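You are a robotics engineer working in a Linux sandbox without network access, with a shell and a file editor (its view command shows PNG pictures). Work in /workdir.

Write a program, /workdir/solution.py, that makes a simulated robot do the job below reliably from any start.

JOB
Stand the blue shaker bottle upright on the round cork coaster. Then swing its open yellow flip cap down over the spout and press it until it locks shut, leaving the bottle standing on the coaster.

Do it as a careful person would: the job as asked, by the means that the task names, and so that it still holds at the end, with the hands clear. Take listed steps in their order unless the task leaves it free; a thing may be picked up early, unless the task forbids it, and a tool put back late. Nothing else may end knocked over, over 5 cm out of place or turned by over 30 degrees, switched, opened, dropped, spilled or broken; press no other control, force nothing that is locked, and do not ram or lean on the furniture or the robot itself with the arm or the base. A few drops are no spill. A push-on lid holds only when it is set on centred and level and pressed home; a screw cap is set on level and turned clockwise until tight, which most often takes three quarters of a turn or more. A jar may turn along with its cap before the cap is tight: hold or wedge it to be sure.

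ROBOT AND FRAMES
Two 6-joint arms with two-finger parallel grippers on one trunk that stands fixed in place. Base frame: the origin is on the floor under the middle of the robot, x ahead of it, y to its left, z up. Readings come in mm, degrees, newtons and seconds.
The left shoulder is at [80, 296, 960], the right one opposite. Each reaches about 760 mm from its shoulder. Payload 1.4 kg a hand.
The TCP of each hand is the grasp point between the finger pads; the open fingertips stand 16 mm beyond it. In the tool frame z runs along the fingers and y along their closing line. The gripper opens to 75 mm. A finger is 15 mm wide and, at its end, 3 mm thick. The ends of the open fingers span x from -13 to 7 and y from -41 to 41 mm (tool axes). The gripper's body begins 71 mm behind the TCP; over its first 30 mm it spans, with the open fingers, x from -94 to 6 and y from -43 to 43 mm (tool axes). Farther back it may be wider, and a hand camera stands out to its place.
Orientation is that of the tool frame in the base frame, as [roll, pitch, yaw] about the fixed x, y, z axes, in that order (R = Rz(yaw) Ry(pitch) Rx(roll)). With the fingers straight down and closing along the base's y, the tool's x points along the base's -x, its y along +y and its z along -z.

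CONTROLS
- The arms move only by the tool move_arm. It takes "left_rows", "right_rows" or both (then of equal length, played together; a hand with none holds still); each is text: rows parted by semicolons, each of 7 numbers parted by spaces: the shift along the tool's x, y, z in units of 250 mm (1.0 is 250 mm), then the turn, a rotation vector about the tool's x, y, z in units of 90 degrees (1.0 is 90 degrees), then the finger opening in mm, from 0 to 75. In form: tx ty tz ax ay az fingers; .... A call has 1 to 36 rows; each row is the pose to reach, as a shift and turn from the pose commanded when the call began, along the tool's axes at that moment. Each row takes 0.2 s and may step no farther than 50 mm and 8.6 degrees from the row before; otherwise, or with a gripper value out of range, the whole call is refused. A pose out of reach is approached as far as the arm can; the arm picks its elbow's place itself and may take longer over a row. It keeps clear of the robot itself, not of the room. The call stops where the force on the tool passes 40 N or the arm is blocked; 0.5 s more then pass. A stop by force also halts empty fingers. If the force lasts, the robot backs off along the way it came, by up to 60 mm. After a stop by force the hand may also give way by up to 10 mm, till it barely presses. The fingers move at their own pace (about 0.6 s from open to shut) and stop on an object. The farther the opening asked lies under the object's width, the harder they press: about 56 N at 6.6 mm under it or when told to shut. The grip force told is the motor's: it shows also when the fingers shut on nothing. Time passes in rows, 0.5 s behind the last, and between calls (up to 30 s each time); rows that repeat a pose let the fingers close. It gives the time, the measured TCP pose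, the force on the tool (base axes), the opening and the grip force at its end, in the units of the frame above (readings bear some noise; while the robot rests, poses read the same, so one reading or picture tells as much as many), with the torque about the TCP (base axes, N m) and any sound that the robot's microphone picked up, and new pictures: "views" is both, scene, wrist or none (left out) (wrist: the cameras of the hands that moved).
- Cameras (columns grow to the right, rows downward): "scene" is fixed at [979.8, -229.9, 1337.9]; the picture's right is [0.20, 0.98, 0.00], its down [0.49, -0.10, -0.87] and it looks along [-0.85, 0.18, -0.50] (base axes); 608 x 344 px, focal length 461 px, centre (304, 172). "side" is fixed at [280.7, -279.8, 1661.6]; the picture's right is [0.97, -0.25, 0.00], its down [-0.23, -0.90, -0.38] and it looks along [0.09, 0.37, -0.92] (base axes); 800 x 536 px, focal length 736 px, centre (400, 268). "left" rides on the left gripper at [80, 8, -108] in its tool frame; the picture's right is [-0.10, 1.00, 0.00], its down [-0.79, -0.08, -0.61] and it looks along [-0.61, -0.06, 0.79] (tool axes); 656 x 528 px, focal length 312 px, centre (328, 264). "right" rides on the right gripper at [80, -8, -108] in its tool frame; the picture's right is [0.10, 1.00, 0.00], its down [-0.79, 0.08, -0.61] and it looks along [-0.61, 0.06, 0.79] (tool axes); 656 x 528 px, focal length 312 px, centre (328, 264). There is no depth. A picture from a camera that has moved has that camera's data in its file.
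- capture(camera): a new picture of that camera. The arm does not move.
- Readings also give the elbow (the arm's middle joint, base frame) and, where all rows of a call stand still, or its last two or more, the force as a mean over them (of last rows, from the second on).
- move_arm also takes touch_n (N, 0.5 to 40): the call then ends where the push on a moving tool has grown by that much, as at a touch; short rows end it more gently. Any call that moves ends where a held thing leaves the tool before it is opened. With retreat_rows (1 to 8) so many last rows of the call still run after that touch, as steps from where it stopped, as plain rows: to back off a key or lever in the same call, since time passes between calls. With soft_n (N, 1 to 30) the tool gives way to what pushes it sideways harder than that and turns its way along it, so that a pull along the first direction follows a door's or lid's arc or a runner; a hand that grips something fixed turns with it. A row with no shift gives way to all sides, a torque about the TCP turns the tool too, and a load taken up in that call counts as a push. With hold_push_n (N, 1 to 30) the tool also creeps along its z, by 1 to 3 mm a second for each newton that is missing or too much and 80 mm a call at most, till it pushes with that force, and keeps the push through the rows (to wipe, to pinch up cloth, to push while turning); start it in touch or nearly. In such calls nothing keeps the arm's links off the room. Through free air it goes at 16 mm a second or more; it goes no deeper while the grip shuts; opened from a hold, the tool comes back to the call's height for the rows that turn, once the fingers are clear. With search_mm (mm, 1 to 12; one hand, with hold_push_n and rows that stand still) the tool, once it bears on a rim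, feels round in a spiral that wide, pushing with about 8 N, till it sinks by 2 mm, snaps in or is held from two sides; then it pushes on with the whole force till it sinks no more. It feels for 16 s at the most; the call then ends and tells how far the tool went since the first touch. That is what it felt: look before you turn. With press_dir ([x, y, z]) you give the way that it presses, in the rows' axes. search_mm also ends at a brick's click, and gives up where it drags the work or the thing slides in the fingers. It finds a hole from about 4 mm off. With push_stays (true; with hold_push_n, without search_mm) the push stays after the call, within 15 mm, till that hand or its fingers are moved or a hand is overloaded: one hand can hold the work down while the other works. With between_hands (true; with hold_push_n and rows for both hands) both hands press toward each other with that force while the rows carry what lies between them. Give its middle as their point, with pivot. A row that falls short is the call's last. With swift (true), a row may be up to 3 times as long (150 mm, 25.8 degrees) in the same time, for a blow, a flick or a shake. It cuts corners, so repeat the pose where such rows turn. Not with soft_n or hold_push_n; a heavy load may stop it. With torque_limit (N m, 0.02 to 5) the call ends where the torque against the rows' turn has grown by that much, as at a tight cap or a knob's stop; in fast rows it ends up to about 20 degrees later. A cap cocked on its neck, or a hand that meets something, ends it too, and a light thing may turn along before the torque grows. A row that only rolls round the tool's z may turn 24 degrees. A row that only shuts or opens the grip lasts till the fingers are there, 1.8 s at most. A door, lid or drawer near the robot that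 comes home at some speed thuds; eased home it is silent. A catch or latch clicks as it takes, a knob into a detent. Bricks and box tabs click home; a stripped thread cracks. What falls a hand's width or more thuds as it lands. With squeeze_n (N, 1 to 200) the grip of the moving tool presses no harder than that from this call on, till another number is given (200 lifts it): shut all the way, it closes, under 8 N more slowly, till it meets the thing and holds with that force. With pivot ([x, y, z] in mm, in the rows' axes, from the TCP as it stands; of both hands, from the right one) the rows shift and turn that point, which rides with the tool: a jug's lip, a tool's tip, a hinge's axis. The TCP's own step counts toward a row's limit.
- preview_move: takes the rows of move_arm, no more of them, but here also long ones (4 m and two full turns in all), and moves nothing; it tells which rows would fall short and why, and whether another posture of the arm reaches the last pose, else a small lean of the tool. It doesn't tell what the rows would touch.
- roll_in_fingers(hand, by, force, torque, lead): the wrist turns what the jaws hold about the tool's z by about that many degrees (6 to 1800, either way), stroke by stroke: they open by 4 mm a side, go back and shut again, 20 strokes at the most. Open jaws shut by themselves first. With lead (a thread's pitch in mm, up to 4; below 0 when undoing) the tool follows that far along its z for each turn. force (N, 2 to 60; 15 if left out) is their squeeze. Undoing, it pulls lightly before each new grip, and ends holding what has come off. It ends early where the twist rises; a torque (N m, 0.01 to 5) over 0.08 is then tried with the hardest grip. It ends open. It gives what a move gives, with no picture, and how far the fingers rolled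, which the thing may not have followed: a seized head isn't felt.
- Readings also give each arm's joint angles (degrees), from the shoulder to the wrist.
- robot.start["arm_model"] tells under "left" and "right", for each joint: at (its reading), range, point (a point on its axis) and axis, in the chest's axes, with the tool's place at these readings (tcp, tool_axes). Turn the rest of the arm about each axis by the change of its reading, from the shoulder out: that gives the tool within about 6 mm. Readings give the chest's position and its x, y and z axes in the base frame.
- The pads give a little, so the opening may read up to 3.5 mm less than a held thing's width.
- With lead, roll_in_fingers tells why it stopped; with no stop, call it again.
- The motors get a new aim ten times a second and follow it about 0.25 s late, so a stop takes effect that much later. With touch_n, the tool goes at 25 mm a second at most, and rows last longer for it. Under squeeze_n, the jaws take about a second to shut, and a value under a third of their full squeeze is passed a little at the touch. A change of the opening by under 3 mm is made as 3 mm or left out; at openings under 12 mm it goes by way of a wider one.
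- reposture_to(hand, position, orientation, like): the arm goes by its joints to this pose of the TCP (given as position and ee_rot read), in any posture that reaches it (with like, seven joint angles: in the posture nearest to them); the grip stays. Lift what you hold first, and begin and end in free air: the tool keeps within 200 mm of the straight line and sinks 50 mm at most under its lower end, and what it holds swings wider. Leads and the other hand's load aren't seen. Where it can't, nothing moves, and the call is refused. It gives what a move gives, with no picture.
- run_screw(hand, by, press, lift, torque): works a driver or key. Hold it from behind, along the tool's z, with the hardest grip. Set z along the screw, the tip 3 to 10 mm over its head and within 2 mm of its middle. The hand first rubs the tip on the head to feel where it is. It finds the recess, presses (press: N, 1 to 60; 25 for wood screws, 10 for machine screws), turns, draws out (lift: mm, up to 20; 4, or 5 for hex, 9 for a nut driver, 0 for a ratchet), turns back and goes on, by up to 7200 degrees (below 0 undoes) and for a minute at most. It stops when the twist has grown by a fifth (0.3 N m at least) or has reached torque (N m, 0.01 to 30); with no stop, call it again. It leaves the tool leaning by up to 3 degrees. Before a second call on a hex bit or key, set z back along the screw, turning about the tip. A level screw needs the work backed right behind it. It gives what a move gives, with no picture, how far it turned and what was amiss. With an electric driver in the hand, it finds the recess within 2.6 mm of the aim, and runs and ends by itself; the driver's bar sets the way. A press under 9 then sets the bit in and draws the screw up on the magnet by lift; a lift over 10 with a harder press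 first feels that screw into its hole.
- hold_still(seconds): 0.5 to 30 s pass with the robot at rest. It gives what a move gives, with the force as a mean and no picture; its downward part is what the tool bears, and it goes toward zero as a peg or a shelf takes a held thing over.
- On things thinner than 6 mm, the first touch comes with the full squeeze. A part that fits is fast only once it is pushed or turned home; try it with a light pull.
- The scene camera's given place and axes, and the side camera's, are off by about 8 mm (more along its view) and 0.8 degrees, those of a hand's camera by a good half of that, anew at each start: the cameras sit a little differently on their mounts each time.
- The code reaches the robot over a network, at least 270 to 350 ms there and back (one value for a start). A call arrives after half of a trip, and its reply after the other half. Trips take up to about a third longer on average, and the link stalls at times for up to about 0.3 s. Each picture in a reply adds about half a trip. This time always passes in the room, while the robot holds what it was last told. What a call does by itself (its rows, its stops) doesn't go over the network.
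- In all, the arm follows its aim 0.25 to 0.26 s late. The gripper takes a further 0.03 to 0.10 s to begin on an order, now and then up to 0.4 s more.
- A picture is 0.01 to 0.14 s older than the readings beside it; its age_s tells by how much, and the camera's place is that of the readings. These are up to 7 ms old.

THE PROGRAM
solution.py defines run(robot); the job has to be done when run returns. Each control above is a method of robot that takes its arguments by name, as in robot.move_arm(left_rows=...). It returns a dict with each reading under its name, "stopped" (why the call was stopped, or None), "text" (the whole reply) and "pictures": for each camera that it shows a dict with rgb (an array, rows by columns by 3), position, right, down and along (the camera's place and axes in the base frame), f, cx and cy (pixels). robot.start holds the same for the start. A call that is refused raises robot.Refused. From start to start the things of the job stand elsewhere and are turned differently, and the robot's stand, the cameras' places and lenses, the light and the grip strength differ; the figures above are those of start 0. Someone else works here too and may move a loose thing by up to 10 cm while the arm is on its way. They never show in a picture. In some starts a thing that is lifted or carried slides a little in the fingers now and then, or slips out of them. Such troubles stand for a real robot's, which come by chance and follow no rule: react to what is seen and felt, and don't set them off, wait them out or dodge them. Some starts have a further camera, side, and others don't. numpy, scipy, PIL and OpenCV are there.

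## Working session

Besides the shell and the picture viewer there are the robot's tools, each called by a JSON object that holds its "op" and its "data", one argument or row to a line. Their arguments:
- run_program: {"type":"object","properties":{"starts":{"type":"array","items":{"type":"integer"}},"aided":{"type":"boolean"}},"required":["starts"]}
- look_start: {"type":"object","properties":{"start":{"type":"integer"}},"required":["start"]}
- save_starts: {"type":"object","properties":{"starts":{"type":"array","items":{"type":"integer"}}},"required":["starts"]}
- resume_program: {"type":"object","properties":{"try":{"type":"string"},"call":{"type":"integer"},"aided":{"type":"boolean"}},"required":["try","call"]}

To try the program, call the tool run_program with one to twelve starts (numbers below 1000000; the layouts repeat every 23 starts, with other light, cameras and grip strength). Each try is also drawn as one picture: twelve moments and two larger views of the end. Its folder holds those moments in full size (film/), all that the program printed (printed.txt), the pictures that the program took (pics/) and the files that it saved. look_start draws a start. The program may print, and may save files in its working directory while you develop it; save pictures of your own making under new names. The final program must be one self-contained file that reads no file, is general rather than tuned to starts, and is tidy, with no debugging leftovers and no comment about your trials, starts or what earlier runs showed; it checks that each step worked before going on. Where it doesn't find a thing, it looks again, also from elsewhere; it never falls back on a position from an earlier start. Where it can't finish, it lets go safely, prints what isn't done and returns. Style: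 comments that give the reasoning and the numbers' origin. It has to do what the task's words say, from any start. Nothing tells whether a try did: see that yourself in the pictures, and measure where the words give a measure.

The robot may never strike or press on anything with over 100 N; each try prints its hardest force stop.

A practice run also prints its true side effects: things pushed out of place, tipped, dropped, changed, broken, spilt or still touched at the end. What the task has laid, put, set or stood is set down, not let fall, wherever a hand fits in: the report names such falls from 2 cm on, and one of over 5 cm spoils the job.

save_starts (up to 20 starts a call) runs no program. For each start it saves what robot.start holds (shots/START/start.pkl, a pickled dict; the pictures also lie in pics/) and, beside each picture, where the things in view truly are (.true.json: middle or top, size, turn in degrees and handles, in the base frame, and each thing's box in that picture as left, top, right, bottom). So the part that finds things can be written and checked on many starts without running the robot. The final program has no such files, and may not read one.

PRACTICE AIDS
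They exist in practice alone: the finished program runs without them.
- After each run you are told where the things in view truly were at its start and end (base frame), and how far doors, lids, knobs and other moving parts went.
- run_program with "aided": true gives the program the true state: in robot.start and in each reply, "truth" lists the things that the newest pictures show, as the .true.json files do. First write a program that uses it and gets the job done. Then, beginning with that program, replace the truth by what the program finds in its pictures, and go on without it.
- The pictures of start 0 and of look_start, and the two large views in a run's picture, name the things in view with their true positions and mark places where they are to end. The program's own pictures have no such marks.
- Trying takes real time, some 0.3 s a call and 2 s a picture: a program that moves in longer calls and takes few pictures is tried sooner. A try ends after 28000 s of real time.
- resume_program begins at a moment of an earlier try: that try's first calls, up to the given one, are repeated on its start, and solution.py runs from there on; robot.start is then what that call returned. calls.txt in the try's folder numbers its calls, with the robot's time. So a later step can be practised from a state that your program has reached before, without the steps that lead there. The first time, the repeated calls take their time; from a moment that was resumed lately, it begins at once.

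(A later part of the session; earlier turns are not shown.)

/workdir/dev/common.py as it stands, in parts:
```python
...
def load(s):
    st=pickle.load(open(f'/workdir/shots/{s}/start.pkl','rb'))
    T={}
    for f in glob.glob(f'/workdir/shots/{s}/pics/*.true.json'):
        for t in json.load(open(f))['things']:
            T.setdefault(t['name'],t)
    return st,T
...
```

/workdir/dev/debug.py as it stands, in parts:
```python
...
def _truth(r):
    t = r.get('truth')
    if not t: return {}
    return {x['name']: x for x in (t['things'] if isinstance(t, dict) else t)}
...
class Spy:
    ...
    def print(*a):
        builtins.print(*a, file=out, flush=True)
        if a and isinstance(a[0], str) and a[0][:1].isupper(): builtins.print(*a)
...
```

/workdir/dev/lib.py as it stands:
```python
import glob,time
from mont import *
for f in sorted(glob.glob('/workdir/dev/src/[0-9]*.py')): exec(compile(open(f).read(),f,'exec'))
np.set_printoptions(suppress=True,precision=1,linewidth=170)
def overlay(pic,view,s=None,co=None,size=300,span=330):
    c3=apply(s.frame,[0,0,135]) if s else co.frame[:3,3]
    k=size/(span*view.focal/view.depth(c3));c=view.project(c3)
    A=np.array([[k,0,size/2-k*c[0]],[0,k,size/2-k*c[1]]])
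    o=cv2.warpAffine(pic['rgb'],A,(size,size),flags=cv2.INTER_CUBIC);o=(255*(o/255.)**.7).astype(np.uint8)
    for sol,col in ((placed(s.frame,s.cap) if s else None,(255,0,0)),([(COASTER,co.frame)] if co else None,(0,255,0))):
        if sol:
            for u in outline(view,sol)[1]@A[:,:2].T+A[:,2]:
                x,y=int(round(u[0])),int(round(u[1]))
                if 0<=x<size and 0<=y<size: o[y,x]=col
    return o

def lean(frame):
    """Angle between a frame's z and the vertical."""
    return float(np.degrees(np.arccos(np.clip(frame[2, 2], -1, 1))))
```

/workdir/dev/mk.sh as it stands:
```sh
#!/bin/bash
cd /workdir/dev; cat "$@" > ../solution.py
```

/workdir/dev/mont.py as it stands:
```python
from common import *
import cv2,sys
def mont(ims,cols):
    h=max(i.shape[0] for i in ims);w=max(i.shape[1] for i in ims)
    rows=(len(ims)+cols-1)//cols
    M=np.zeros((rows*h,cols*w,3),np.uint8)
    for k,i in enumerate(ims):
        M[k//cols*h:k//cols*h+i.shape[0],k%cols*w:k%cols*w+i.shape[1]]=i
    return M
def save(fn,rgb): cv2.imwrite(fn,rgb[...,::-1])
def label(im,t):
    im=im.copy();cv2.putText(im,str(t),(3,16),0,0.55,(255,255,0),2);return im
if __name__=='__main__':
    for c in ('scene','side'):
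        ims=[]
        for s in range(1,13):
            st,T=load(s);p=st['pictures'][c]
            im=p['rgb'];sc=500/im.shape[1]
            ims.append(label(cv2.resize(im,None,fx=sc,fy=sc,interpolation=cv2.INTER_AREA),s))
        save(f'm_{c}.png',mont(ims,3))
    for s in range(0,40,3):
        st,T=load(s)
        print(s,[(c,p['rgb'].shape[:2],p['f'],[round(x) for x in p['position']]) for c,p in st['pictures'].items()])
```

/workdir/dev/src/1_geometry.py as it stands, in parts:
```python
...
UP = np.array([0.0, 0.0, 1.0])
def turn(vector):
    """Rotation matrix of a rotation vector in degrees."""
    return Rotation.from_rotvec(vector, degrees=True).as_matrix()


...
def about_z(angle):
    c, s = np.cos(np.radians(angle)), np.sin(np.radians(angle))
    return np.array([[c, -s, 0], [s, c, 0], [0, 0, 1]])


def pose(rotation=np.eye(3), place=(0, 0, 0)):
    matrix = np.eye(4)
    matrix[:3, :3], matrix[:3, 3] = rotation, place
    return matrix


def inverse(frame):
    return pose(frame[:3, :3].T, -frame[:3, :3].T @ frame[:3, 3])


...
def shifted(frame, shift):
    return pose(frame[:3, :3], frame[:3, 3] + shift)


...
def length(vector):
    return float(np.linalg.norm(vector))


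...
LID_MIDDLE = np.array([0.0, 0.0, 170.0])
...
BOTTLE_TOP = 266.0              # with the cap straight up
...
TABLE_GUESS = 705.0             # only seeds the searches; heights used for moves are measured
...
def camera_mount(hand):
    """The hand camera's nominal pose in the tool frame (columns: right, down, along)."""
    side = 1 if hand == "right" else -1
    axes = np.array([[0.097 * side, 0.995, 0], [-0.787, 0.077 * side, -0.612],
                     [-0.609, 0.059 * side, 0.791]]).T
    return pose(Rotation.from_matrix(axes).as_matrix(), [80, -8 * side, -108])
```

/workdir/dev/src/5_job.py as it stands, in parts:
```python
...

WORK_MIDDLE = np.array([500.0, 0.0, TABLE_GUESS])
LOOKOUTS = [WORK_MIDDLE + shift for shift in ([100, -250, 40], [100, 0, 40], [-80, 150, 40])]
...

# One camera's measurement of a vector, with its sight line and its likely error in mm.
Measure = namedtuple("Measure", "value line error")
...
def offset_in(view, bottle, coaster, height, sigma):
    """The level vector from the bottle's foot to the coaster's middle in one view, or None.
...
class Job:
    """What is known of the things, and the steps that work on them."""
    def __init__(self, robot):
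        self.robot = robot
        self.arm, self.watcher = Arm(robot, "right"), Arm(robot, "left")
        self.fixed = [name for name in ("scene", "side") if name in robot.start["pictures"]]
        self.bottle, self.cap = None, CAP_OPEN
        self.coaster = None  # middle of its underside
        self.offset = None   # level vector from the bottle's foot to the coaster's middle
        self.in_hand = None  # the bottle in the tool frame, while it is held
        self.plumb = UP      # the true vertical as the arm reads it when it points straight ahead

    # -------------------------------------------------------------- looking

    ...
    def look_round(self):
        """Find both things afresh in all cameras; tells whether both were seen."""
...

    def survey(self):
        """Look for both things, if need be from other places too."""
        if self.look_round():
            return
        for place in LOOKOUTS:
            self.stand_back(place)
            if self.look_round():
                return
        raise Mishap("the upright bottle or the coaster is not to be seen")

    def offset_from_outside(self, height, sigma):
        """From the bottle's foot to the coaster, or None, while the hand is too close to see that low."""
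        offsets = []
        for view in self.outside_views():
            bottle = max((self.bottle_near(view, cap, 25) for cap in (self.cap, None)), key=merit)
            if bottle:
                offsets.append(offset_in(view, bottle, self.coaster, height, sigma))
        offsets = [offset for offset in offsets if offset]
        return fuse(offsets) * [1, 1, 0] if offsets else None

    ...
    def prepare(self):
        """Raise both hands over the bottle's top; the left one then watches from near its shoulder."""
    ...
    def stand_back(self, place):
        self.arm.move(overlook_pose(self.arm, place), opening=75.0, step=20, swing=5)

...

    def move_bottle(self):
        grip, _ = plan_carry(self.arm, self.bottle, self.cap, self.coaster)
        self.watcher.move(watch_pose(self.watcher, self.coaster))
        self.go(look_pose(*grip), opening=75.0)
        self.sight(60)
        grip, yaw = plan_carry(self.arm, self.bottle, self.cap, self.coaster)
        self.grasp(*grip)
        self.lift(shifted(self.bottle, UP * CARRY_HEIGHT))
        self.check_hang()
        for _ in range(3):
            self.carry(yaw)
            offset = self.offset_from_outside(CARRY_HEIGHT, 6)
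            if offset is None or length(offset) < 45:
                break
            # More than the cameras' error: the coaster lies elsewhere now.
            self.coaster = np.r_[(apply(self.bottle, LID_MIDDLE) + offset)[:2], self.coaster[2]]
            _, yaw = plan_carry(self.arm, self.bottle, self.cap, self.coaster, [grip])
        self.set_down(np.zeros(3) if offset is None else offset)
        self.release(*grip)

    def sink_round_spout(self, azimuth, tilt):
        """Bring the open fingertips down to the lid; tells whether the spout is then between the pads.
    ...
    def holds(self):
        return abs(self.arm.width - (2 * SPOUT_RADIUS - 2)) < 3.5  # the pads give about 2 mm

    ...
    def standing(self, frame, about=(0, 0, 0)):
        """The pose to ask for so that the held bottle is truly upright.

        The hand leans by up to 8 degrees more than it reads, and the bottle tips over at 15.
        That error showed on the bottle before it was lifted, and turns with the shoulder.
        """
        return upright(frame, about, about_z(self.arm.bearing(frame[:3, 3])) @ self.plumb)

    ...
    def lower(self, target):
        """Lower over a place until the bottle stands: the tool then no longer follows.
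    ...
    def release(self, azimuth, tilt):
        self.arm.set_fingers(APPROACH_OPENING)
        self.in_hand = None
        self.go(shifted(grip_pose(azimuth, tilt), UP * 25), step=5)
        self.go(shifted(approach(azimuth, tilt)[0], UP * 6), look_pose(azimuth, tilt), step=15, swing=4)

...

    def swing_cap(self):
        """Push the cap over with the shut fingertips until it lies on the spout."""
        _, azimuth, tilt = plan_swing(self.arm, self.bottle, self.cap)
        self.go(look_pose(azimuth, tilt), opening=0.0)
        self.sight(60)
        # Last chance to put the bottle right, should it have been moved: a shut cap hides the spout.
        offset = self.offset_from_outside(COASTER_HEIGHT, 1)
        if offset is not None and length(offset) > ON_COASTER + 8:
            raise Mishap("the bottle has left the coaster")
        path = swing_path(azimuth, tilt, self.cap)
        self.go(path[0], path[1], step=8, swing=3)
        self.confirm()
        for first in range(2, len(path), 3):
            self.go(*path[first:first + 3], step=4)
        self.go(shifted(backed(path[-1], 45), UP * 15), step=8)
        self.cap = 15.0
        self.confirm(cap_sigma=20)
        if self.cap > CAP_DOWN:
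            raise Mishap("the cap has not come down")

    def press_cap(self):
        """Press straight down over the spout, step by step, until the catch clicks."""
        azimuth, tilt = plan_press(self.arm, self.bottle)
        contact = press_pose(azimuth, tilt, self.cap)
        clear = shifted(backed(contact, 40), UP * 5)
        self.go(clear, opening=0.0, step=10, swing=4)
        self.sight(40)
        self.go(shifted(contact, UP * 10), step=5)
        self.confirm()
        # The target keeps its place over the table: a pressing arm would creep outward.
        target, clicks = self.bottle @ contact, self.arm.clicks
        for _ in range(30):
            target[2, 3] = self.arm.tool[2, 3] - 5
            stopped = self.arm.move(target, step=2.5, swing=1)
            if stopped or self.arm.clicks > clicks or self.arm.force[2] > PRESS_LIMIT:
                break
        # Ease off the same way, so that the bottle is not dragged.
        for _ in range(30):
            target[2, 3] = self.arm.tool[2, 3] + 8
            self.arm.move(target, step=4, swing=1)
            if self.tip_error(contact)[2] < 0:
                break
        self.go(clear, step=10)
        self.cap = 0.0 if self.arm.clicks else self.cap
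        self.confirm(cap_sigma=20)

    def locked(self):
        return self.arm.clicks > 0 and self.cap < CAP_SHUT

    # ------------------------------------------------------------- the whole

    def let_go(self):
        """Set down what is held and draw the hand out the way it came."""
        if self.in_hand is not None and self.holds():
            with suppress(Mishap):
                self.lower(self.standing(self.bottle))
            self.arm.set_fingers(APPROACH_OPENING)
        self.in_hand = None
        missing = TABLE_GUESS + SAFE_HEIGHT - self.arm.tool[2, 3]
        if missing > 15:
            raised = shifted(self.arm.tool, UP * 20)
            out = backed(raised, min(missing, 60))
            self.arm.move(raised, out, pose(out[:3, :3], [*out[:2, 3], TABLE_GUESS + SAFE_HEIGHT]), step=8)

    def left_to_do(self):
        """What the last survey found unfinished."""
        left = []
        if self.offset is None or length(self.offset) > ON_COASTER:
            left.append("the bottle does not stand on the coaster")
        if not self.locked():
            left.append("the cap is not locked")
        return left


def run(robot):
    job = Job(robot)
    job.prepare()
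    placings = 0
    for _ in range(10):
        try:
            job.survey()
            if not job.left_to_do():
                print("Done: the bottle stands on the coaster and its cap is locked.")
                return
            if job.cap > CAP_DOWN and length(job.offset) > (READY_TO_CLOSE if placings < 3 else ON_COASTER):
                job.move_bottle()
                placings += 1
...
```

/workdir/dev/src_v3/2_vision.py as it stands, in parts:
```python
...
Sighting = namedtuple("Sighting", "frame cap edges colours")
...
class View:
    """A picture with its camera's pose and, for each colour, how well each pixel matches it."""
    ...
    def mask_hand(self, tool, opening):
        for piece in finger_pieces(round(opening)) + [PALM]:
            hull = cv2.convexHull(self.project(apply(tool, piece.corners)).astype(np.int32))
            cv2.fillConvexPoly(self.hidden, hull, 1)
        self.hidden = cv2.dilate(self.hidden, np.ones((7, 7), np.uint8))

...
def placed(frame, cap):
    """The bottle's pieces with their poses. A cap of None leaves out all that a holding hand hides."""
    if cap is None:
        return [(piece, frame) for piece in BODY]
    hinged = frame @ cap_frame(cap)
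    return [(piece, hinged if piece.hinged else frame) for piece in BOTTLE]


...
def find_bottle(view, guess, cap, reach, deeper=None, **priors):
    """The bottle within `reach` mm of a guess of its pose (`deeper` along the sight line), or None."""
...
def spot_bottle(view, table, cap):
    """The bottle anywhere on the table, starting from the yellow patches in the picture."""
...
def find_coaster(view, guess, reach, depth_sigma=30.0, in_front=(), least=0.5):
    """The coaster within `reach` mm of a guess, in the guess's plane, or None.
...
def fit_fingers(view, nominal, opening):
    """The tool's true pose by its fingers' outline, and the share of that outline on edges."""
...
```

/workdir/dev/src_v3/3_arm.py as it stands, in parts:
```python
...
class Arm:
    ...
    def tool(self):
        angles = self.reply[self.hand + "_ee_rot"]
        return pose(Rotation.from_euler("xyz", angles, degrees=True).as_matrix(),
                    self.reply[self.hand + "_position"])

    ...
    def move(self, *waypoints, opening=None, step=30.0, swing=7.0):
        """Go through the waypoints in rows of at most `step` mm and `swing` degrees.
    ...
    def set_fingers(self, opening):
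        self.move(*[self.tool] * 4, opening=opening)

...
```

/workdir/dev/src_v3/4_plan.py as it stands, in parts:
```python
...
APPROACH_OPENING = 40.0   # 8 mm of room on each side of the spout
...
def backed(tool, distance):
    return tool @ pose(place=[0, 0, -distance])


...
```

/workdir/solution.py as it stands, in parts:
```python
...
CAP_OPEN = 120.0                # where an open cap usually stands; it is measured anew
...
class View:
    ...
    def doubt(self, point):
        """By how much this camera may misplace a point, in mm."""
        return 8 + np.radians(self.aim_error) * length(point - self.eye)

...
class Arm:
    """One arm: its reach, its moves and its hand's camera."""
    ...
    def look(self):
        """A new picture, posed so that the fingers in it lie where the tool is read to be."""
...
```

```bash
cd /workdir/dev && python - <<'EOF'
def edit(p, pairs):
    s=open(p).read()
    for a,b in pairs:
        assert s.count(a)==1,(p,a,s.count(a))
        s=s.replace(a,b)
    open(p,'w').write(s)
s=open('src/5_job.py').read()
head=s[s.index("WORK_MIDDLE ="):s.index("# One camera's measurement")]
survey=s[s.index("    def survey(self):"):s.index("    def offset_from_outside")]
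tail=s[s.index("    def locked(self):"):]
edit('src/5_job.py',[
(head,'''WORK_MIDDLE = np.array([500.0, 0.0, TABLE_GUESS])  # the middle of what both arms reach
# Places whose views together cover that reach, for a thing that is hidden at first.
LOOKOUTS = [WORK_MIDDLE + shift for shift in ([100, -250, 40], [100, 0, 40], [-80, 150, 40])]
SAFE_HEIGHT = BOTTLE_TOP + 30  # the TCP passes over the bottle even if the arm sags
ON_COASTER = 17.0      # the coaster's radius less the foot's (31), less 2 for the measurement
READY_TO_CLOSE = 11.0  # leaves room for the few mm by which closing the cap shifts the bottle
WELL_CENTRED = 7.0     # aimed at before letting go; the joints' friction allows little better
CAP_DOWN = 30.0        # below this angle the cap lies on the spout and only needs pressing
CAP_SHUT = 8.0         # a locked cap is at 0; pictures tell its angle to about 4 degrees
PRESS_LIMIT = 32.0     # push fits need up to 30 N; the arm itself stops at 40
ROUNDS = 12            # of looking and acting; without mishaps the job takes three

'''),
(survey,'''    def survey(self):
        """Look for both things, if need be from other places too; tells whether both were seen."""
        self.offset = None
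        for place in LOOKOUTS * 2:
            if self.look_round():
                return True
            self.stand_back(place)
        return False

'''),
('''        self.plumb = UP      # the true vertical as the arm reads it when it points straight ahead
''','''        self.plumb = UP      # the true vertical as the arm reads it when it points straight ahead
        self.placings = self.presses = 0
'''),
('''        The hand leans by up to 8 degrees more than it reads, and the bottle tips over at 15.
        That error showed on the bottle before it was lifted, and turns with the shoulder.
''','''        The hand may lean 6 degrees or more from how it reads, and the bottle tips over at 15.
        That error shows on the standing bottle before it is lifted, and turns with the shoulder.
'''),
('''    def move_bottle(self):
''','''    def move_bottle(self):
        """Take the bottle by its spout, carry it low over the table and stand it on the coaster."""
'''),
('''        self.release(*grip)
''','''        self.release(*grip)
        self.placings += 1
'''),
('''    def swing_cap(self):
''','''    def close_cap(self):
        self.swing_cap()
        if not self.locked():
            self.press_cap()

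    def swing_cap(self):
'''),
('''        self.cap = 15.0
''','''        self.cap = 15.0  # about where the swing leaves it; the picture tells the true angle
'''),
('''        # Ease off the same way, so that the bottle is not dragged.
''','''        self.presses += 1
        # Ease off the same way, so that the bottle is not dragged.
'''),
(tail,'''    def locked(self):
        """A cap that only rests on its catch looks nearly shut, so the click is needed too."""
        return self.arm.clicks > 0 and self.cap < CAP_SHUT

    # ------------------------------------------------------------- the whole

    def next_step(self):
        """The step that the survey calls for; None if none is of use any more."""
        if self.cap > CAP_DOWN:
            # A bottle that keeps landing a little off centre may stay, if it is wholly on the cork.
            bound = READY_TO_CLOSE if self.placings < 3 else ON_COASTER
            return self.move_bottle if length(self.offset) > bound else self.close_cap
        return self.press_cap if not self.locked() and self.presses < 4 else None

    def let_go(self):
        """Set down what is held and draw the hand out the way it came."""
        if self.in_hand is not None and self.holds():
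            with suppress(Mishap):
                self.lower(self.standing(self.bottle))
            self.arm.set_fingers(APPROACH_OPENING)
        self.in_hand = None
        safe = self.bottle[2, 3] + SAFE_HEIGHT
        missing = safe - self.arm.tool[2, 3]
        if missing > 15:
            raised = shifted(self.arm.tool, UP * 20)
            out = backed(raised, min(missing, 60))
            self.arm.move(raised, out, pose(out[:3, :3], [*out[:2, 3], safe]), step=8)

    def report(self):
        """What the last survey found."""
        left = []
        if self.offset is None:
            left.append("the upright bottle or the coaster is not to be seen")
        elif length(self.offset) > ON_COASTER:
            left.append("the bottle does not stand on the coaster")
        if not self.locked():
            left.append("the cap is not locked")
        if left:
            return "Not done: " + "; ".join(left) + "."
        return "Done: the bottle stands on the coaster and its cap is locked."


def run(robot):
    """Look, take the step that is due, stand back, and look again to see that it worked."""
    job = Job(robot)
    job.prepare()
    for rounds_left in reversed(range(ROUNDS)):
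        step = job.next_step() if job.survey() else None
        if step is None or not rounds_left:
            break
        try:
            step()
        except Mishap as mishap:
            print("Backing off:", mishap)
            job.let_go()
        job.stand_back(job.bottle[:3, 3])
    print(job.report())
''')])
EOF
cat > t26.py <<'EOF'
# fuzz for exceptions
from lib import *
from multiprocessing import Pool
import traceback,warnings
def one(s):
    rng=np.random.default_rng(s);st,T=load(s%40);errs=[]
    for name,pic in st['pictures'].items():
        pic=dict(pic);m=rng.integers(5)
        if m==0: pic['rgb']=np.zeros_like(pic['rgb'])
        if m==1: pic['rgb']=rng.integers(0,255,pic['rgb'].shape).astype(np.uint8)
        if m==2: pic['rgb']=np.zeros_like(pic['rgb'])+np.uint8([220,170,30])
        v=View(pic,aim_error=4 if name in('left','right') else .8)
        if name in('left','right'): v.mask_hand(v.frame@inverse(camera_mount(name)),rng.choice([0,22,40,75]))
        for k in range(4):
            d=rng.choice([-100,30,70,120,300,900]);p=v.eye+v.frame[:3,2]*d+rng.normal(0,1,3)*rng.choice([20,150,500])
            g=pose(turn(rng.normal(0,8,3))@about_z(rng.uniform(0,360)),p-LID_MIDDLE)
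            for f in (lambda:find_bottle(v,g,[120.,5.,None][rng.integers(3)],rng.choice([20,60,130]),yaw_sigma=[5,None][int(k==3)]),
                      lambda:find_coaster(v,pose(place=p),150,6,placed(g,120.),.35),
                      lambda:offset_in(v,Sighting(g,120.,.7,.7),WORK_MIDDLE,6,1)):
                try: f()
                except Exception as e: errs.append((s,name,m,d,traceback.format_exc()[-420:]))
        for f in (lambda:spot_bottle(v,705,120.),lambda:find_coaster(v,pose(place=WORK_MIDDLE),450,10,(),.4),lambda:fit_fingers(v,v.frame@inverse(camera_mount('right')),40)):
            try: f()
            except Exception as e: errs.append((s,name,m,0,traceback.format_exc()[-420:]))
    return errs
if __name__=='__main__':
    E=sum(Pool(2).map(one,range(60),1),[]);print(len(E));seen=set()
    for e in E:
        if e[-1][-60:] not in seen: seen.add(e[-1][-60:]);print(*e)
EOF
time OMP_NUM_THREADS=1 timeout 560 python t26.py 2>&1 | tail -60
```

```text
0
real	6m26.828s
user	11m47.200s
sys	0m42.875s
```

```bash
cd /workdir/dev && cat > fault2.py <<'EOF'


# ---- fault injection (development only)
MODES = {(646, -133): 'hidden3', (517, 22): 'blind', (704, -129): 'deaf'}
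_lr = Job.look_round
def _look_round(self):
    if not hasattr(self, 'mode'):
        self.mode = MODES.get(tuple(int(v) for v in _truth(self.robot.start)['shaker bottle']['centre'][:2])); self.nl = 0
        print('Mode', self.mode)
        if self.mode == 'deaf':
            Arm.clicks = property(lambda s: 0, lambda s, v: None)
    self.nl += 1
    if self.mode == 'blind' or self.mode == 'hidden3' and self.nl <= 3:
        v = self.arm.look(); b = spot_bottle(v, TABLE_GUESS, CAP_OPEN); c = find_coaster(v, pose(place=WORK_MIDDLE), 450, v.doubt(WORK_MIDDLE) / 2, (), 0.4)
        print('Hand sees', bool(b), bool(c))
        return False
    return _lr(self)
Job.look_round = _look_round
EOF
./mk.sh src/[1-5]*.py debug.py fault2.py; python -c "import ast;ast.parse(open('/workdir/solution.py').read())"; python -m pyflakes <(cat src/[1-5]*.py) 2>&1 | head
```

```text
python3.13: No module named pyflakes
```

{"op": "run_program", "data": {
  "starts": [21,7,2],
  "aided": true
}}

```text
start 21: the program ran to its end; ended at 236 s after 117 calls; force stops 0; side effects: none; picture: runs/022_start21/film.png
truly, at the start (base frame, mm): shaker bottle middle [646.0, -133.0, 789.0], turned 51.0 degrees; coaster middle [366.0, 206.0, 708.0], turned 54.0 degrees; flip cap middle [609.0, -103.0, 930.0], turned to 120.0 degrees (shut 0.0, open 140.0); pothos in a red pot middle [476.0, 460.0, 884.0], turned -45.0 degrees; carry loop middle [611.0, -104.0, 907.0], turned to 80.0 degrees (shut 0.0, open 95.0); shaker lid middle [646.0, -133.0, 881.0], turned 51.0 degrees; plant saucer middle [484.0, 470.0, 714.0], turned -45.0 degrees; second walnut drawer middle [540.0, -142.0, 622.0], slid to 0.0 (shut 0.0, open 270.0); mug middle [735.0, 71.0, 752.0], turned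 -85.0 degrees
truly, at the end (base frame, mm): shaker bottle middle [369.0, 211.0, 795.0], turned 87.0 degrees; coaster middle [366.0, 206.0, 708.0], turned 54.0 degrees; flip cap middle [380.0, 211.0, 913.0], turned to -0.0 degrees (shut 0.0, open 140.0); carry loop middle [323.0, 214.0, 912.0], turned to 80.9 degrees (shut 0.0, open 95.0); shaker lid middle [369.0, 211.0, 887.0], turned 87.0 degrees; pothos in a red pot middle [476.0, 460.0, 884.0], turned -45.0 degrees; plant saucer middle [484.0, 470.0, 714.0], turned -45.0 degrees
truly, parts that move: flip cap turns from 0 (shut) to 140 (open) degrees: 120 at the start, -0 to 121 on the way, -0 at the end; carry loop turns from 0 (shut) to 95 (open) degrees: 80 at the start, 80 to 80.9 on the way, 80.9 at the end; second walnut drawer slides from 0 (shut) to 270 (open) mm: 0 at the start, 0 to 0 on the way, 0 at the end; first walnut drawer slides from 0 (shut) to 270 (open) mm: 0 at the start, 0 to 0 on the way, 0 at the end; spray bottle trigger turns from 0 (shut) to 20 (open) degrees: -0 at the start, -0 to -0 on the way, -0 at the end
Mode hidden3
Hand sees False False
Hand sees False False
Hand sees True True
Done: the bottle stands on the coaster and its cap is locked.

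start 7: the program ran to its end; ended at 45 s after 15 calls; force stops 0; side effects: none; picture: runs/022_start7/film.png
truly, at the start (base frame, mm): shaker bottle middle [517.0, 22.0, 789.0], turned -26.0 degrees; coaster middle [379.0, -37.0, 708.0], turned 55.0 degrees; flip cap middle [538.0, 65.0, 930.0], turned to 120.0 degrees (shut 0.0, open 140.0); carry loop middle [537.0, 63.0, 907.0], turned to 80.0 degrees (shut 0.0, open 95.0); shaker lid middle [517.0, 22.0, 881.0], turned -26.0 degrees; pothos in a red pot middle [476.0, 460.0, 884.0], turned -45.0 degrees; plant saucer middle [484.0, 470.0, 714.0], turned -45.0 degrees; second walnut drawer middle [540.0, -142.0, 622.0], slid to 0.0 (shut 0.0, open 270.0); mug middle [735.0, 71.0, 752.0], turned -85.0 degrees
truly, at the end (base frame, mm): shaker bottle middle [517.0, 22.0, 789.0], turned -26.0 degrees; coaster middle [379.0, -37.0, 708.0], turned 55.0 degrees; flip cap middle [538.0, 65.0, 930.0], turned to 120.0 degrees (shut 0.0, open 140.0); shaker lid middle [517.0, 22.0, 881.0], turned -26.0 degrees; carry loop middle [537.0, 63.0, 907.0], turned to 80.0 degrees (shut 0.0, open 95.0); pothos in a red pot middle [476.0, 460.0, 884.0], turned -45.0 degrees; plant saucer middle [484.0, 470.0, 714.0], turned -45.0 degrees
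truly, parts that move: flip cap turns from 0 (shut) to 140 (open) degrees: 120 at the start, 120 to 120 on the way, 120 at the end; carry loop turns from 0 (shut) to 95 (open) degrees: 80 at the start, 80 to 80 on the way, 80 at the end; second walnut drawer slides from 0 (shut) to 270 (open) mm: 0 at the start, 0 to 0 on the way, 0 at the end; first walnut drawer slides from 0 (shut) to 270 (open) mm: 0 at the start, 0 to 0 on the way, 0 at the end
Mode blind
Hand sees True True
Hand sees True False
Hand sees True False
Hand sees True True
Hand sees True False
Hand sees True False
Not done: the upright bottle or the coaster is not to be seen; the cap is not locked.

start 2: the program ran to its end; ended at 436 s after 231 calls; force stops 0; side effects: none; picture: runs/022_start2/film.png
truly, at the start (base frame, mm): shaker bottle middle [704.0, -129.0, 789.0], turned -59.0 degrees; coaster middle [371.0, 120.0, 708.0], turned 84.0 degrees; flip cap middle [745.0, -104.0, 930.0], turned to 120.0 degrees (shut 0.0, open 140.0); pothos in a red pot middle [512.0, 425.0, 884.0], turned -45.0 degrees; plant saucer middle [520.0, 435.0, 714.0], turned -45.0 degrees; first walnut drawer middle [139.0, 258.0, 622.0], slid to 0.0 (shut 0.0, open 270.0); second walnut drawer middle [575.0, -177.0, 622.0], slid to 0.0 (shut 0.0, open 270.0); shaker lid middle [704.0, -129.0, 881.0], turned -59.0 degrees; dark cloth middle [358.0, 637.0, 721.0], its own corners [[330.0, 637.0, 706.0], [334.0, 561.0, 721.0], [474.0, 602.0, 706.0], [372.0, 707.0, 706.0]], 37% lying open; carry loop middle [743.0, -105.0, 907.0], turned to 80.0 degrees (shut 0.0, open 95.0)
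truly, at the end (base frame, mm): shaker bottle middle [383.0, 142.0, 795.0], turned 40.0 degrees; coaster middle [375.0, 128.0, 708.0], turned 84.0 degrees; flip cap middle [391.0, 134.0, 913.0], turned to -0.0 degrees (shut 0.0, open 140.0); carry loop middle [354.0, 178.0, 912.0], turned to 82.2 degrees (shut 0.0, open 95.0); shaker lid middle [383.0, 142.0, 887.0], turned 40.0 degrees; pothos in a red pot middle [512.0, 425.0, 884.0], turned -45.0 degrees; first walnut drawer middle [139.0, 258.0, 622.0], slid to 0.0 (shut 0.0, open 270.0); plant saucer middle [520.0, 435.0, 714.0], turned -45.0 degrees; dark cloth middle [358.0, 637.0, 721.0], its own corners [[330.0, 637.0, 706.0], [334.0, 561.0, 721.0], [474.0, 602.0, 706.0], [372.0, 707.0, 706.0]], 37% lying open
truly, parts that move: flip cap turns from 0 (shut) to 140 (open) degrees: 120 at the start, -0 to 120.9 on the way, -0 at the end; first walnut drawer slides from 0 (shut) to 270 (open) mm: 0 at the start, 0 to 0 on the way, 0 at the end; second walnut drawer slides from 0 (shut) to 270 (open) mm: 0 at the start, 0 to 0 on the way, 0 at the end; carry loop turns from 0 (shut) to 95 (open) degrees: 80 at the start, 80 to 82.2 on the way, 82.2 at the end; spray bottle trigger turns from 0 (shut) to 20 (open) degrees: -0 at the start, -0 to -0 on the way, -0 at the end
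Mode deaf
Not done: the cap is not locked.
```

```bash
cd /workdir/dev && awk '/>> press_cap/{f=1} f' ../runs/022_start2/trace.txt | grep -v "find_\|offset_in\|calibrate\|tip_error" | cut -c1-150 | sed 's/w0.0 *//; s/L\[[^]]*\]//' | head -70; echo; for d in ../runs/021* ../runs/019*; do grep -B1 "click" $d/trace.txt | grep -o "F\[[^]]*\]" | tr '\n' ' '; echo; done
```

```text
>> press_cap
  = plan_press (97.81308102322015, 30)
#69 t152 r p[371.6  90.2 987.8] F[-5.6 -6.6 -3.9] B[373, 125, 795] tilt0 yaw43  cap11.7 C[371, 121, 708]
#71 t156 r p[382.3 105.9 951.1] F[-6.2 -5.8 -2.3] B[373, 125, 795] tilt0 yaw43  cap11.7 C[371, 121, 708]
#73 t159 r p[386.  111.1 948.6] F[-1.2 -0.4  0.5] B[373, 125, 795] tilt0 yaw43  cap11.7 C[371, 121, 708]
#74 t161 r p[387.4 110.2 939.8] F[-6.2 -5.3 -3.2] B[373, 125, 795] tilt0 yaw43  cap7.4 C[371, 121, 708]
#75 t163 r p[387.4 109.9 939.6] F[6.1 7.5 5.1] B[373, 125, 795] tilt0 yaw43  cap6.9 C[371, 121, 708]
#76 t164 r p[386.2 108.5 939.7] F[2.3 3.3 3.8] B[373, 125, 795] tilt0 yaw43  cap7.2 C[371, 121, 708]
#77 t166 r p[385.6 109.3 939.2] F[ 0.9 -1.1  2.8] B[373, 125, 795] tilt0 yaw43  cap7 C[371, 121, 708]
#78 t168 r p[386.2 109.4 938.2] F[1.8 2.2 5.2] B[373, 125, 795] tilt0 yaw43  cap6.3 C[371, 121, 708]
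#79 t169 r p[385.9 109.2 937.7] F[-2.2 -2.9  3.5] B[373, 125, 795] tilt0 yaw43  cap6.2 C[371, 121, 708]
#80 t171 r p[386.3 109.7 937.1] F[-1.5 -2.6  5.5] B[373, 125, 795] tilt0 yaw43  cap5.8 C[371, 121, 708]
#81 t173 r p[387.2 110.3 936.8] F[-1.7 -0.9  5.9] B[373, 126, 795] tilt0 yaw43  cap5.5 C[371, 121, 708]
#82 t174 r p[387.  110.5 932.6] F[0.8 0.6 7.5] heard: click  B[373, 126, 795] tilt0 yaw43  cap-0 C[371, 121, 708]
#83 t176 r p[386.5 110.8 932.4] F[1.7 2.3 9.3] B[373, 126, 795] tilt0 yaw43  cap-0 C[371, 121, 708]
#84 t178 r p[386.7 109.1 932. ] F[-5.2 -6.4  6.3] B[373, 126, 795] tilt0 yaw43  cap-0 C[371, 121, 708]
#85 t180 r p[386.5 109.  932. ] F[-3.  -3.6  8.1] B[373, 126, 795] tilt0 yaw43  cap-0 C[371, 121, 708]
#86 t181 r p[386.8 109.5 931.7] F[-3.  -2.5  9.2] B[373, 126, 795] tilt0 yaw43  cap-0 C[371, 121, 708]
#87 t183 r p[386.3 110.3 931.3] F[-2.6 -3.6  8.8] B[373, 126, 795] tilt0 yaw43  cap-0 C[371, 122, 708]
#88 t184 r p[387.1 110.8 931.4] F[ 3.2  3.  14.3] B[373, 127, 795] tilt0 yaw43  cap-0 C[371, 122, 708]
#89 t186 r p[385.9 109.9 930.6] F[-1.6 -1.8 12.2] B[373, 127, 795] tilt0 yaw43  cap-0 C[371, 122, 708]
#90 t188 r p[386.8 110.8 930.5] F[ 0.3  1.9 14. ] B[373, 127, 795] tilt0 yaw43  cap-0 C[371, 122, 708]
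#91 t190 r p[386.8 109.9 930. ] F[-0.3 -0.2 14.8] B[373, 127, 795] tilt0 yaw43  cap-0 C[371, 122, 708]
#92 t191 r p[386.6 110.3 929.7] F[ 0.5  0.1 16.4] B[374, 128, 795] tilt0 yaw43  cap-0 C[371, 122, 708]
#93 t193 r p[385.9 109.8 929.3] F[-1.2 -1.2 16.2] B[374, 128, 795] tilt0 yaw43  cap-0 C[371, 122, 708]
#94 t195 r p[385.9 110.1 929. ] F[-1.3 -2.2 15.6] B[374, 128, 795] tilt0 yaw43  cap-0 C[371, 122, 708]
#95 t196 r p[386.5 109.8 928.7] F[-2.  -2.4 16. ] B[374, 128, 795] tilt0 yaw43  cap-0 C[371, 122, 708]
#96 t198 r p[386.5 110.5 928.5] F[-0.8 -1.2 19.3] B[374, 129, 795] tilt0 yaw43  cap-0 C[371, 123, 708]
#97 t200 r p[386.3 109.6 926.5] F[ 0.1 -0.4 21.2] B[374, 129, 795] tilt0 yaw43  cap-0 C[371, 123, 708]
#98 t201 r p[386.4 109.1 926.1] F[-1.8 -1.5 20.9] B[375, 129, 795] tilt0 yaw43  cap-0 C[371, 123, 708]
#99 t203 r p[387.2 110.7 925.8] F[-0.7  0.4 21.4] B[375, 130, 795] tilt1 yaw43  cap-0 C[371, 123, 708]
#100 t205 r p[387.3 110.9 925.6] F[-1.7 -2.4 20.8] B[375, 130, 795] tilt1 yaw43  cap-0 C[372, 123, 708]
#101 t206 r p[387.4 110.4 923.9] F[-3.3 -4.  24.7] B[375, 130, 795] tilt1 yaw43  cap-0 C[372, 123, 708]
#102 t208 r p[392.8 117.8 933.8] F[ 1.  -0.1  4.2] stopped in row 4 (right hand): the arm was blocked (hand on something outside); the commanded 
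#103 t210 r p[380.3 101.5 936. ] F[-0.7 -0.5  1.2] stops so far: 1  B[375, 130, 795] tilt0 yaw42  cap-0 C[372, 123, 708]
#104 t212 r p[381.9 105.3 939.6] F[-1.2 -2.1 -1.1] stops so far: 1  B[375, 130, 795] tilt0 yaw42  cap-0 C[372, 123, 708]
#105 t214 r p[385.5 108.6 946.1] F[ 0.2 -0.1 -0.5] stops so far: 1  B[375, 130, 795] tilt0 yaw42  cap-0 C[372, 123, 708]
#106 t216 r p[375.6  93.6 975. ] F[-3.9 -4.1 -3.9] stops so far: 1  B[375, 130, 795] tilt0 yaw42  cap-0 C[372, 123, 708]
#108 t220 r p[ 255.4  -32.3 1019.2] F[1.9 2.2 1.8] w74.9  stops so far: 1  B[375, 130, 795] tilt0 yaw42  cap-0 C[372, 123, 708]
  = look_round [367.4 126.9 714.7] [361.9 122.6 707.7] off [-2.7 -6.7  0. ] cap 1
>> press_cap
  = plan_press (100.611419159847, 30)
#113 t231 r p[363.3  92.1 976.9] F[1.5 4.4 1.4] stops so far: 1  B[375, 130, 795] tilt0 yaw42  cap-0 C[372, 123, 708]
#115 t235 r p[385.6 108.8 941.5] F[-3.  -5.6 -1.2] stops so far: 1  B[375, 130, 795] tilt0 yaw42  cap-0 C[372, 123, 708]
#117 t238 r p[391.  112.2 940.2] F[-2.8 -2.3 -0.3] stops so far: 1  B[375, 130, 795] tilt0 yaw42  cap-0 C[372, 123, 708]
#118 t240 r p[391.1 113.5 934.4] F[-1.9 -1.5  0.9] stops so far: 1  B[375, 130, 795] tilt0 yaw42  cap-0 C[372, 123, 708]
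#119 t242 r p[393.4 116.3 934.5] F[3.4 3.1 4.3] stops so far: 1  B[376, 132, 795] tilt1 yaw42  cap-0 C[372, 123, 708]
#120 t243 r p[391.4 113.9 934. ] F[3.5 4.3 4.8] stops so far: 1  B[375, 131, 795] tilt0 yaw42  cap-0 C[372, 123, 708]
#121 t245 r p[390.7 113.8 933.9] F[ 1.7 -0.2  4.2] stops so far: 1  B[375, 131, 795] tilt0 yaw42  cap-0 C[372, 123, 708]
#122 t247 r p[390.9 112.5 933.7] F[0.  0.6 2.7] stops so far: 1  B[375, 130, 795] tilt0 yaw42  cap-0 C[372, 123, 708]
#123 t248 r p[390.2 112.6 933.2] F[1.4 0.6 3.9] stops so far: 1  B[375, 130, 795] tilt0 yaw42  cap-0 C[372, 123, 708]
#124 t250 r p[391.  112.9 932.7] F[-0.9 -2.   4.1] stops so far: 1  B[375, 130, 795] tilt0 yaw42  cap-0 C[372, 123, 708]
#125 t252 r p[391.  113.5 932.5] F[0.4 0.3 6.3] stops so far: 1  B[375, 131, 795] tilt0 yaw42  cap-0 C[372, 123, 708]
#126 t253 r p[390.1 113.1 932.4] F[-0.6 -0.8  6.8] stops so far: 1  B[375, 130, 795] tilt0 yaw42  cap-0 C[372, 123, 708]
#127 t255 r p[390.3 112.9 932. ] F[-0.7 -1.6  8.7] stops so far: 1  B[375, 131, 795] tilt0 yaw42  cap-0 C[372, 123, 708]
#128 t257 r p[389.9 113.9 931.9] F[ 1.7  1.6 10. ] stops so far: 1  B[375, 131, 795] tilt0 yaw42  cap-0 C[372, 123, 708]
#129 t258 r p[392.5 114.5 931.4] F[ 1.6  2.5 11.6] stops so far: 1  B[376, 132, 795] tilt1 yaw42  cap-0 C[372, 123, 708]
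#130 t260 r p[391.4 113.1 931.2] F[ 0.1  1.6 13.2] stops so far: 1  B[375, 131, 795] tilt0 yaw42  cap-0 C[372, 123, 708]
#131 t262 r p[390.4 112.2 930.7] F[-3.8 -3.7 10.6] stops so far: 1  B[375, 131, 795] tilt0 yaw42  cap-0 C[372, 123, 708]
#132 t264 r p[391.5 113.1 930.4] F[-2.4 -3.1 10.9] stops so far: 1  B[376, 131, 795] tilt1 yaw42  cap-0 C[372, 123, 708]
#133 t265 r p[391.1 114.6 930.2] F[ 0.  -0.9 12.1] stops so far: 1  B[376, 132, 795] tilt1 yaw42  cap-0 C[372, 123, 708]
#134 t267 r p[391.2 113.6 929.8] F[ 0.5  1.  12.4] stops so far: 1  B[376, 132, 795] tilt1 yaw42  cap-0 C[372, 123, 708]
#135 t268 r p[390.1 112.  929.5] F[-1.5 -1.5 16.5] stops so far: 1  B[376, 131, 795] tilt0 yaw42  cap-0 C[372, 124, 708]
#136 t270 r p[390.8 112.5 929.3] F[ 0.3  0.4 17.4] stops so far: 1  B[376, 132, 795] tilt0 yaw42  cap-0 C[372, 124, 708]
#137 t272 r p[389.5 112.9 929. ] F[-1.4 -2.2 17.1] stops so far: 1  B[376, 132, 795] tilt0 yaw42  cap-0 C[372, 124, 708]
#138 t274 r p[391.1 114.1 928.7] F[-0.8 -1.8 17.4] stops so far: 1  B[377, 132, 795] tilt1 yaw42  cap-0 C[372, 124, 708]
#139 t275 r p[391.4 113.6 927.9] F[-0.8  0.1 19.8] stops so far: 1  B[377, 133, 795] tilt1 yaw42  cap-0 C[372, 124, 708]
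#140 t277 r p[390.9 113.5 927.2] F[-2.6 -1.5 18.6] stops so far: 1  B[377, 133, 795] tilt1 yaw42  cap-0 C[372, 124, 708]
#141 t278 r p[390.5 113.  926.2] F[-1.3 -1.5 21.1] stops so far: 1  B[377, 133, 795] tilt1 yaw42  cap-0 C[372, 124, 708]
#142 t280 r p[390.9 112.6 925.9] F[-2.1 -2.  20.3] stops so far: 1  B[377, 133, 795] tilt1 yaw42  cap-0 C[372, 124, 708]

F[0.9 0.4 5.7] F[ 0.8 -0.3  5.8] 
F[-4.5 -2.2  3.5] F[1.  1.2 3.8] 
F[3.9 3.5 5.6] F[-0.9 -2.6  4. ] 
F[-2.3 -1.   5.3] F[-3.6 -2.8  4.9] 
F[-0.3 -0.2  5.3] F[1.8 2.4 6.4] 
F[3.3 2.7 7.2] F[2.6 1.  7.7] 
F[-0.4 -0.9  5.9] F[-0.5 -1.6  5.7] 
F[1.1 0.4 6.9] F[0.4 0.3 7.3] 
F[-2.2 -0.2  6. ] F[-0.1  0.4  6.9] 
F[-1.6 -1.9  7.8] F[1.1 1.8 8.4] 
F[-6.4 -4.2  1.4] F[-3.2 -2.1  3.8] 
F[1.5 1.4 6.9] F[-0.5 -0.8  5.8] 
F[-1.  -1.   4.9] F[0.7 0.9 5.1] 
F[0.6 0.7 6.3] F[-2.1  0.   5.8] 
F[-0.3 -0.9  5. ] F[1.5 0.3 5.6] 
F[-1.3 -0.9  5. ] F[-2.1 -2.4  4.1] 
F[1.6 0.  6.3] F[-6.6 -4.8  2.2] 
F[2.8 3.5 6. ] F[-4.5 -6.2  1.8] 
F[1.3 1.3 7.3] F[0.7 0.9 7. ] 
F[-0.6  0.   6.6] F[-2.4 -2.7  5.4] 
F[-4.5 -1.2  5. ] F[-3.5 -1.7  6.7] 
F[1.2 1.1 8.2] F[-1.4 -1.2  5.9] 
F[1.8 3.5 6.6] F[0.4 0.6 6.2] 
```

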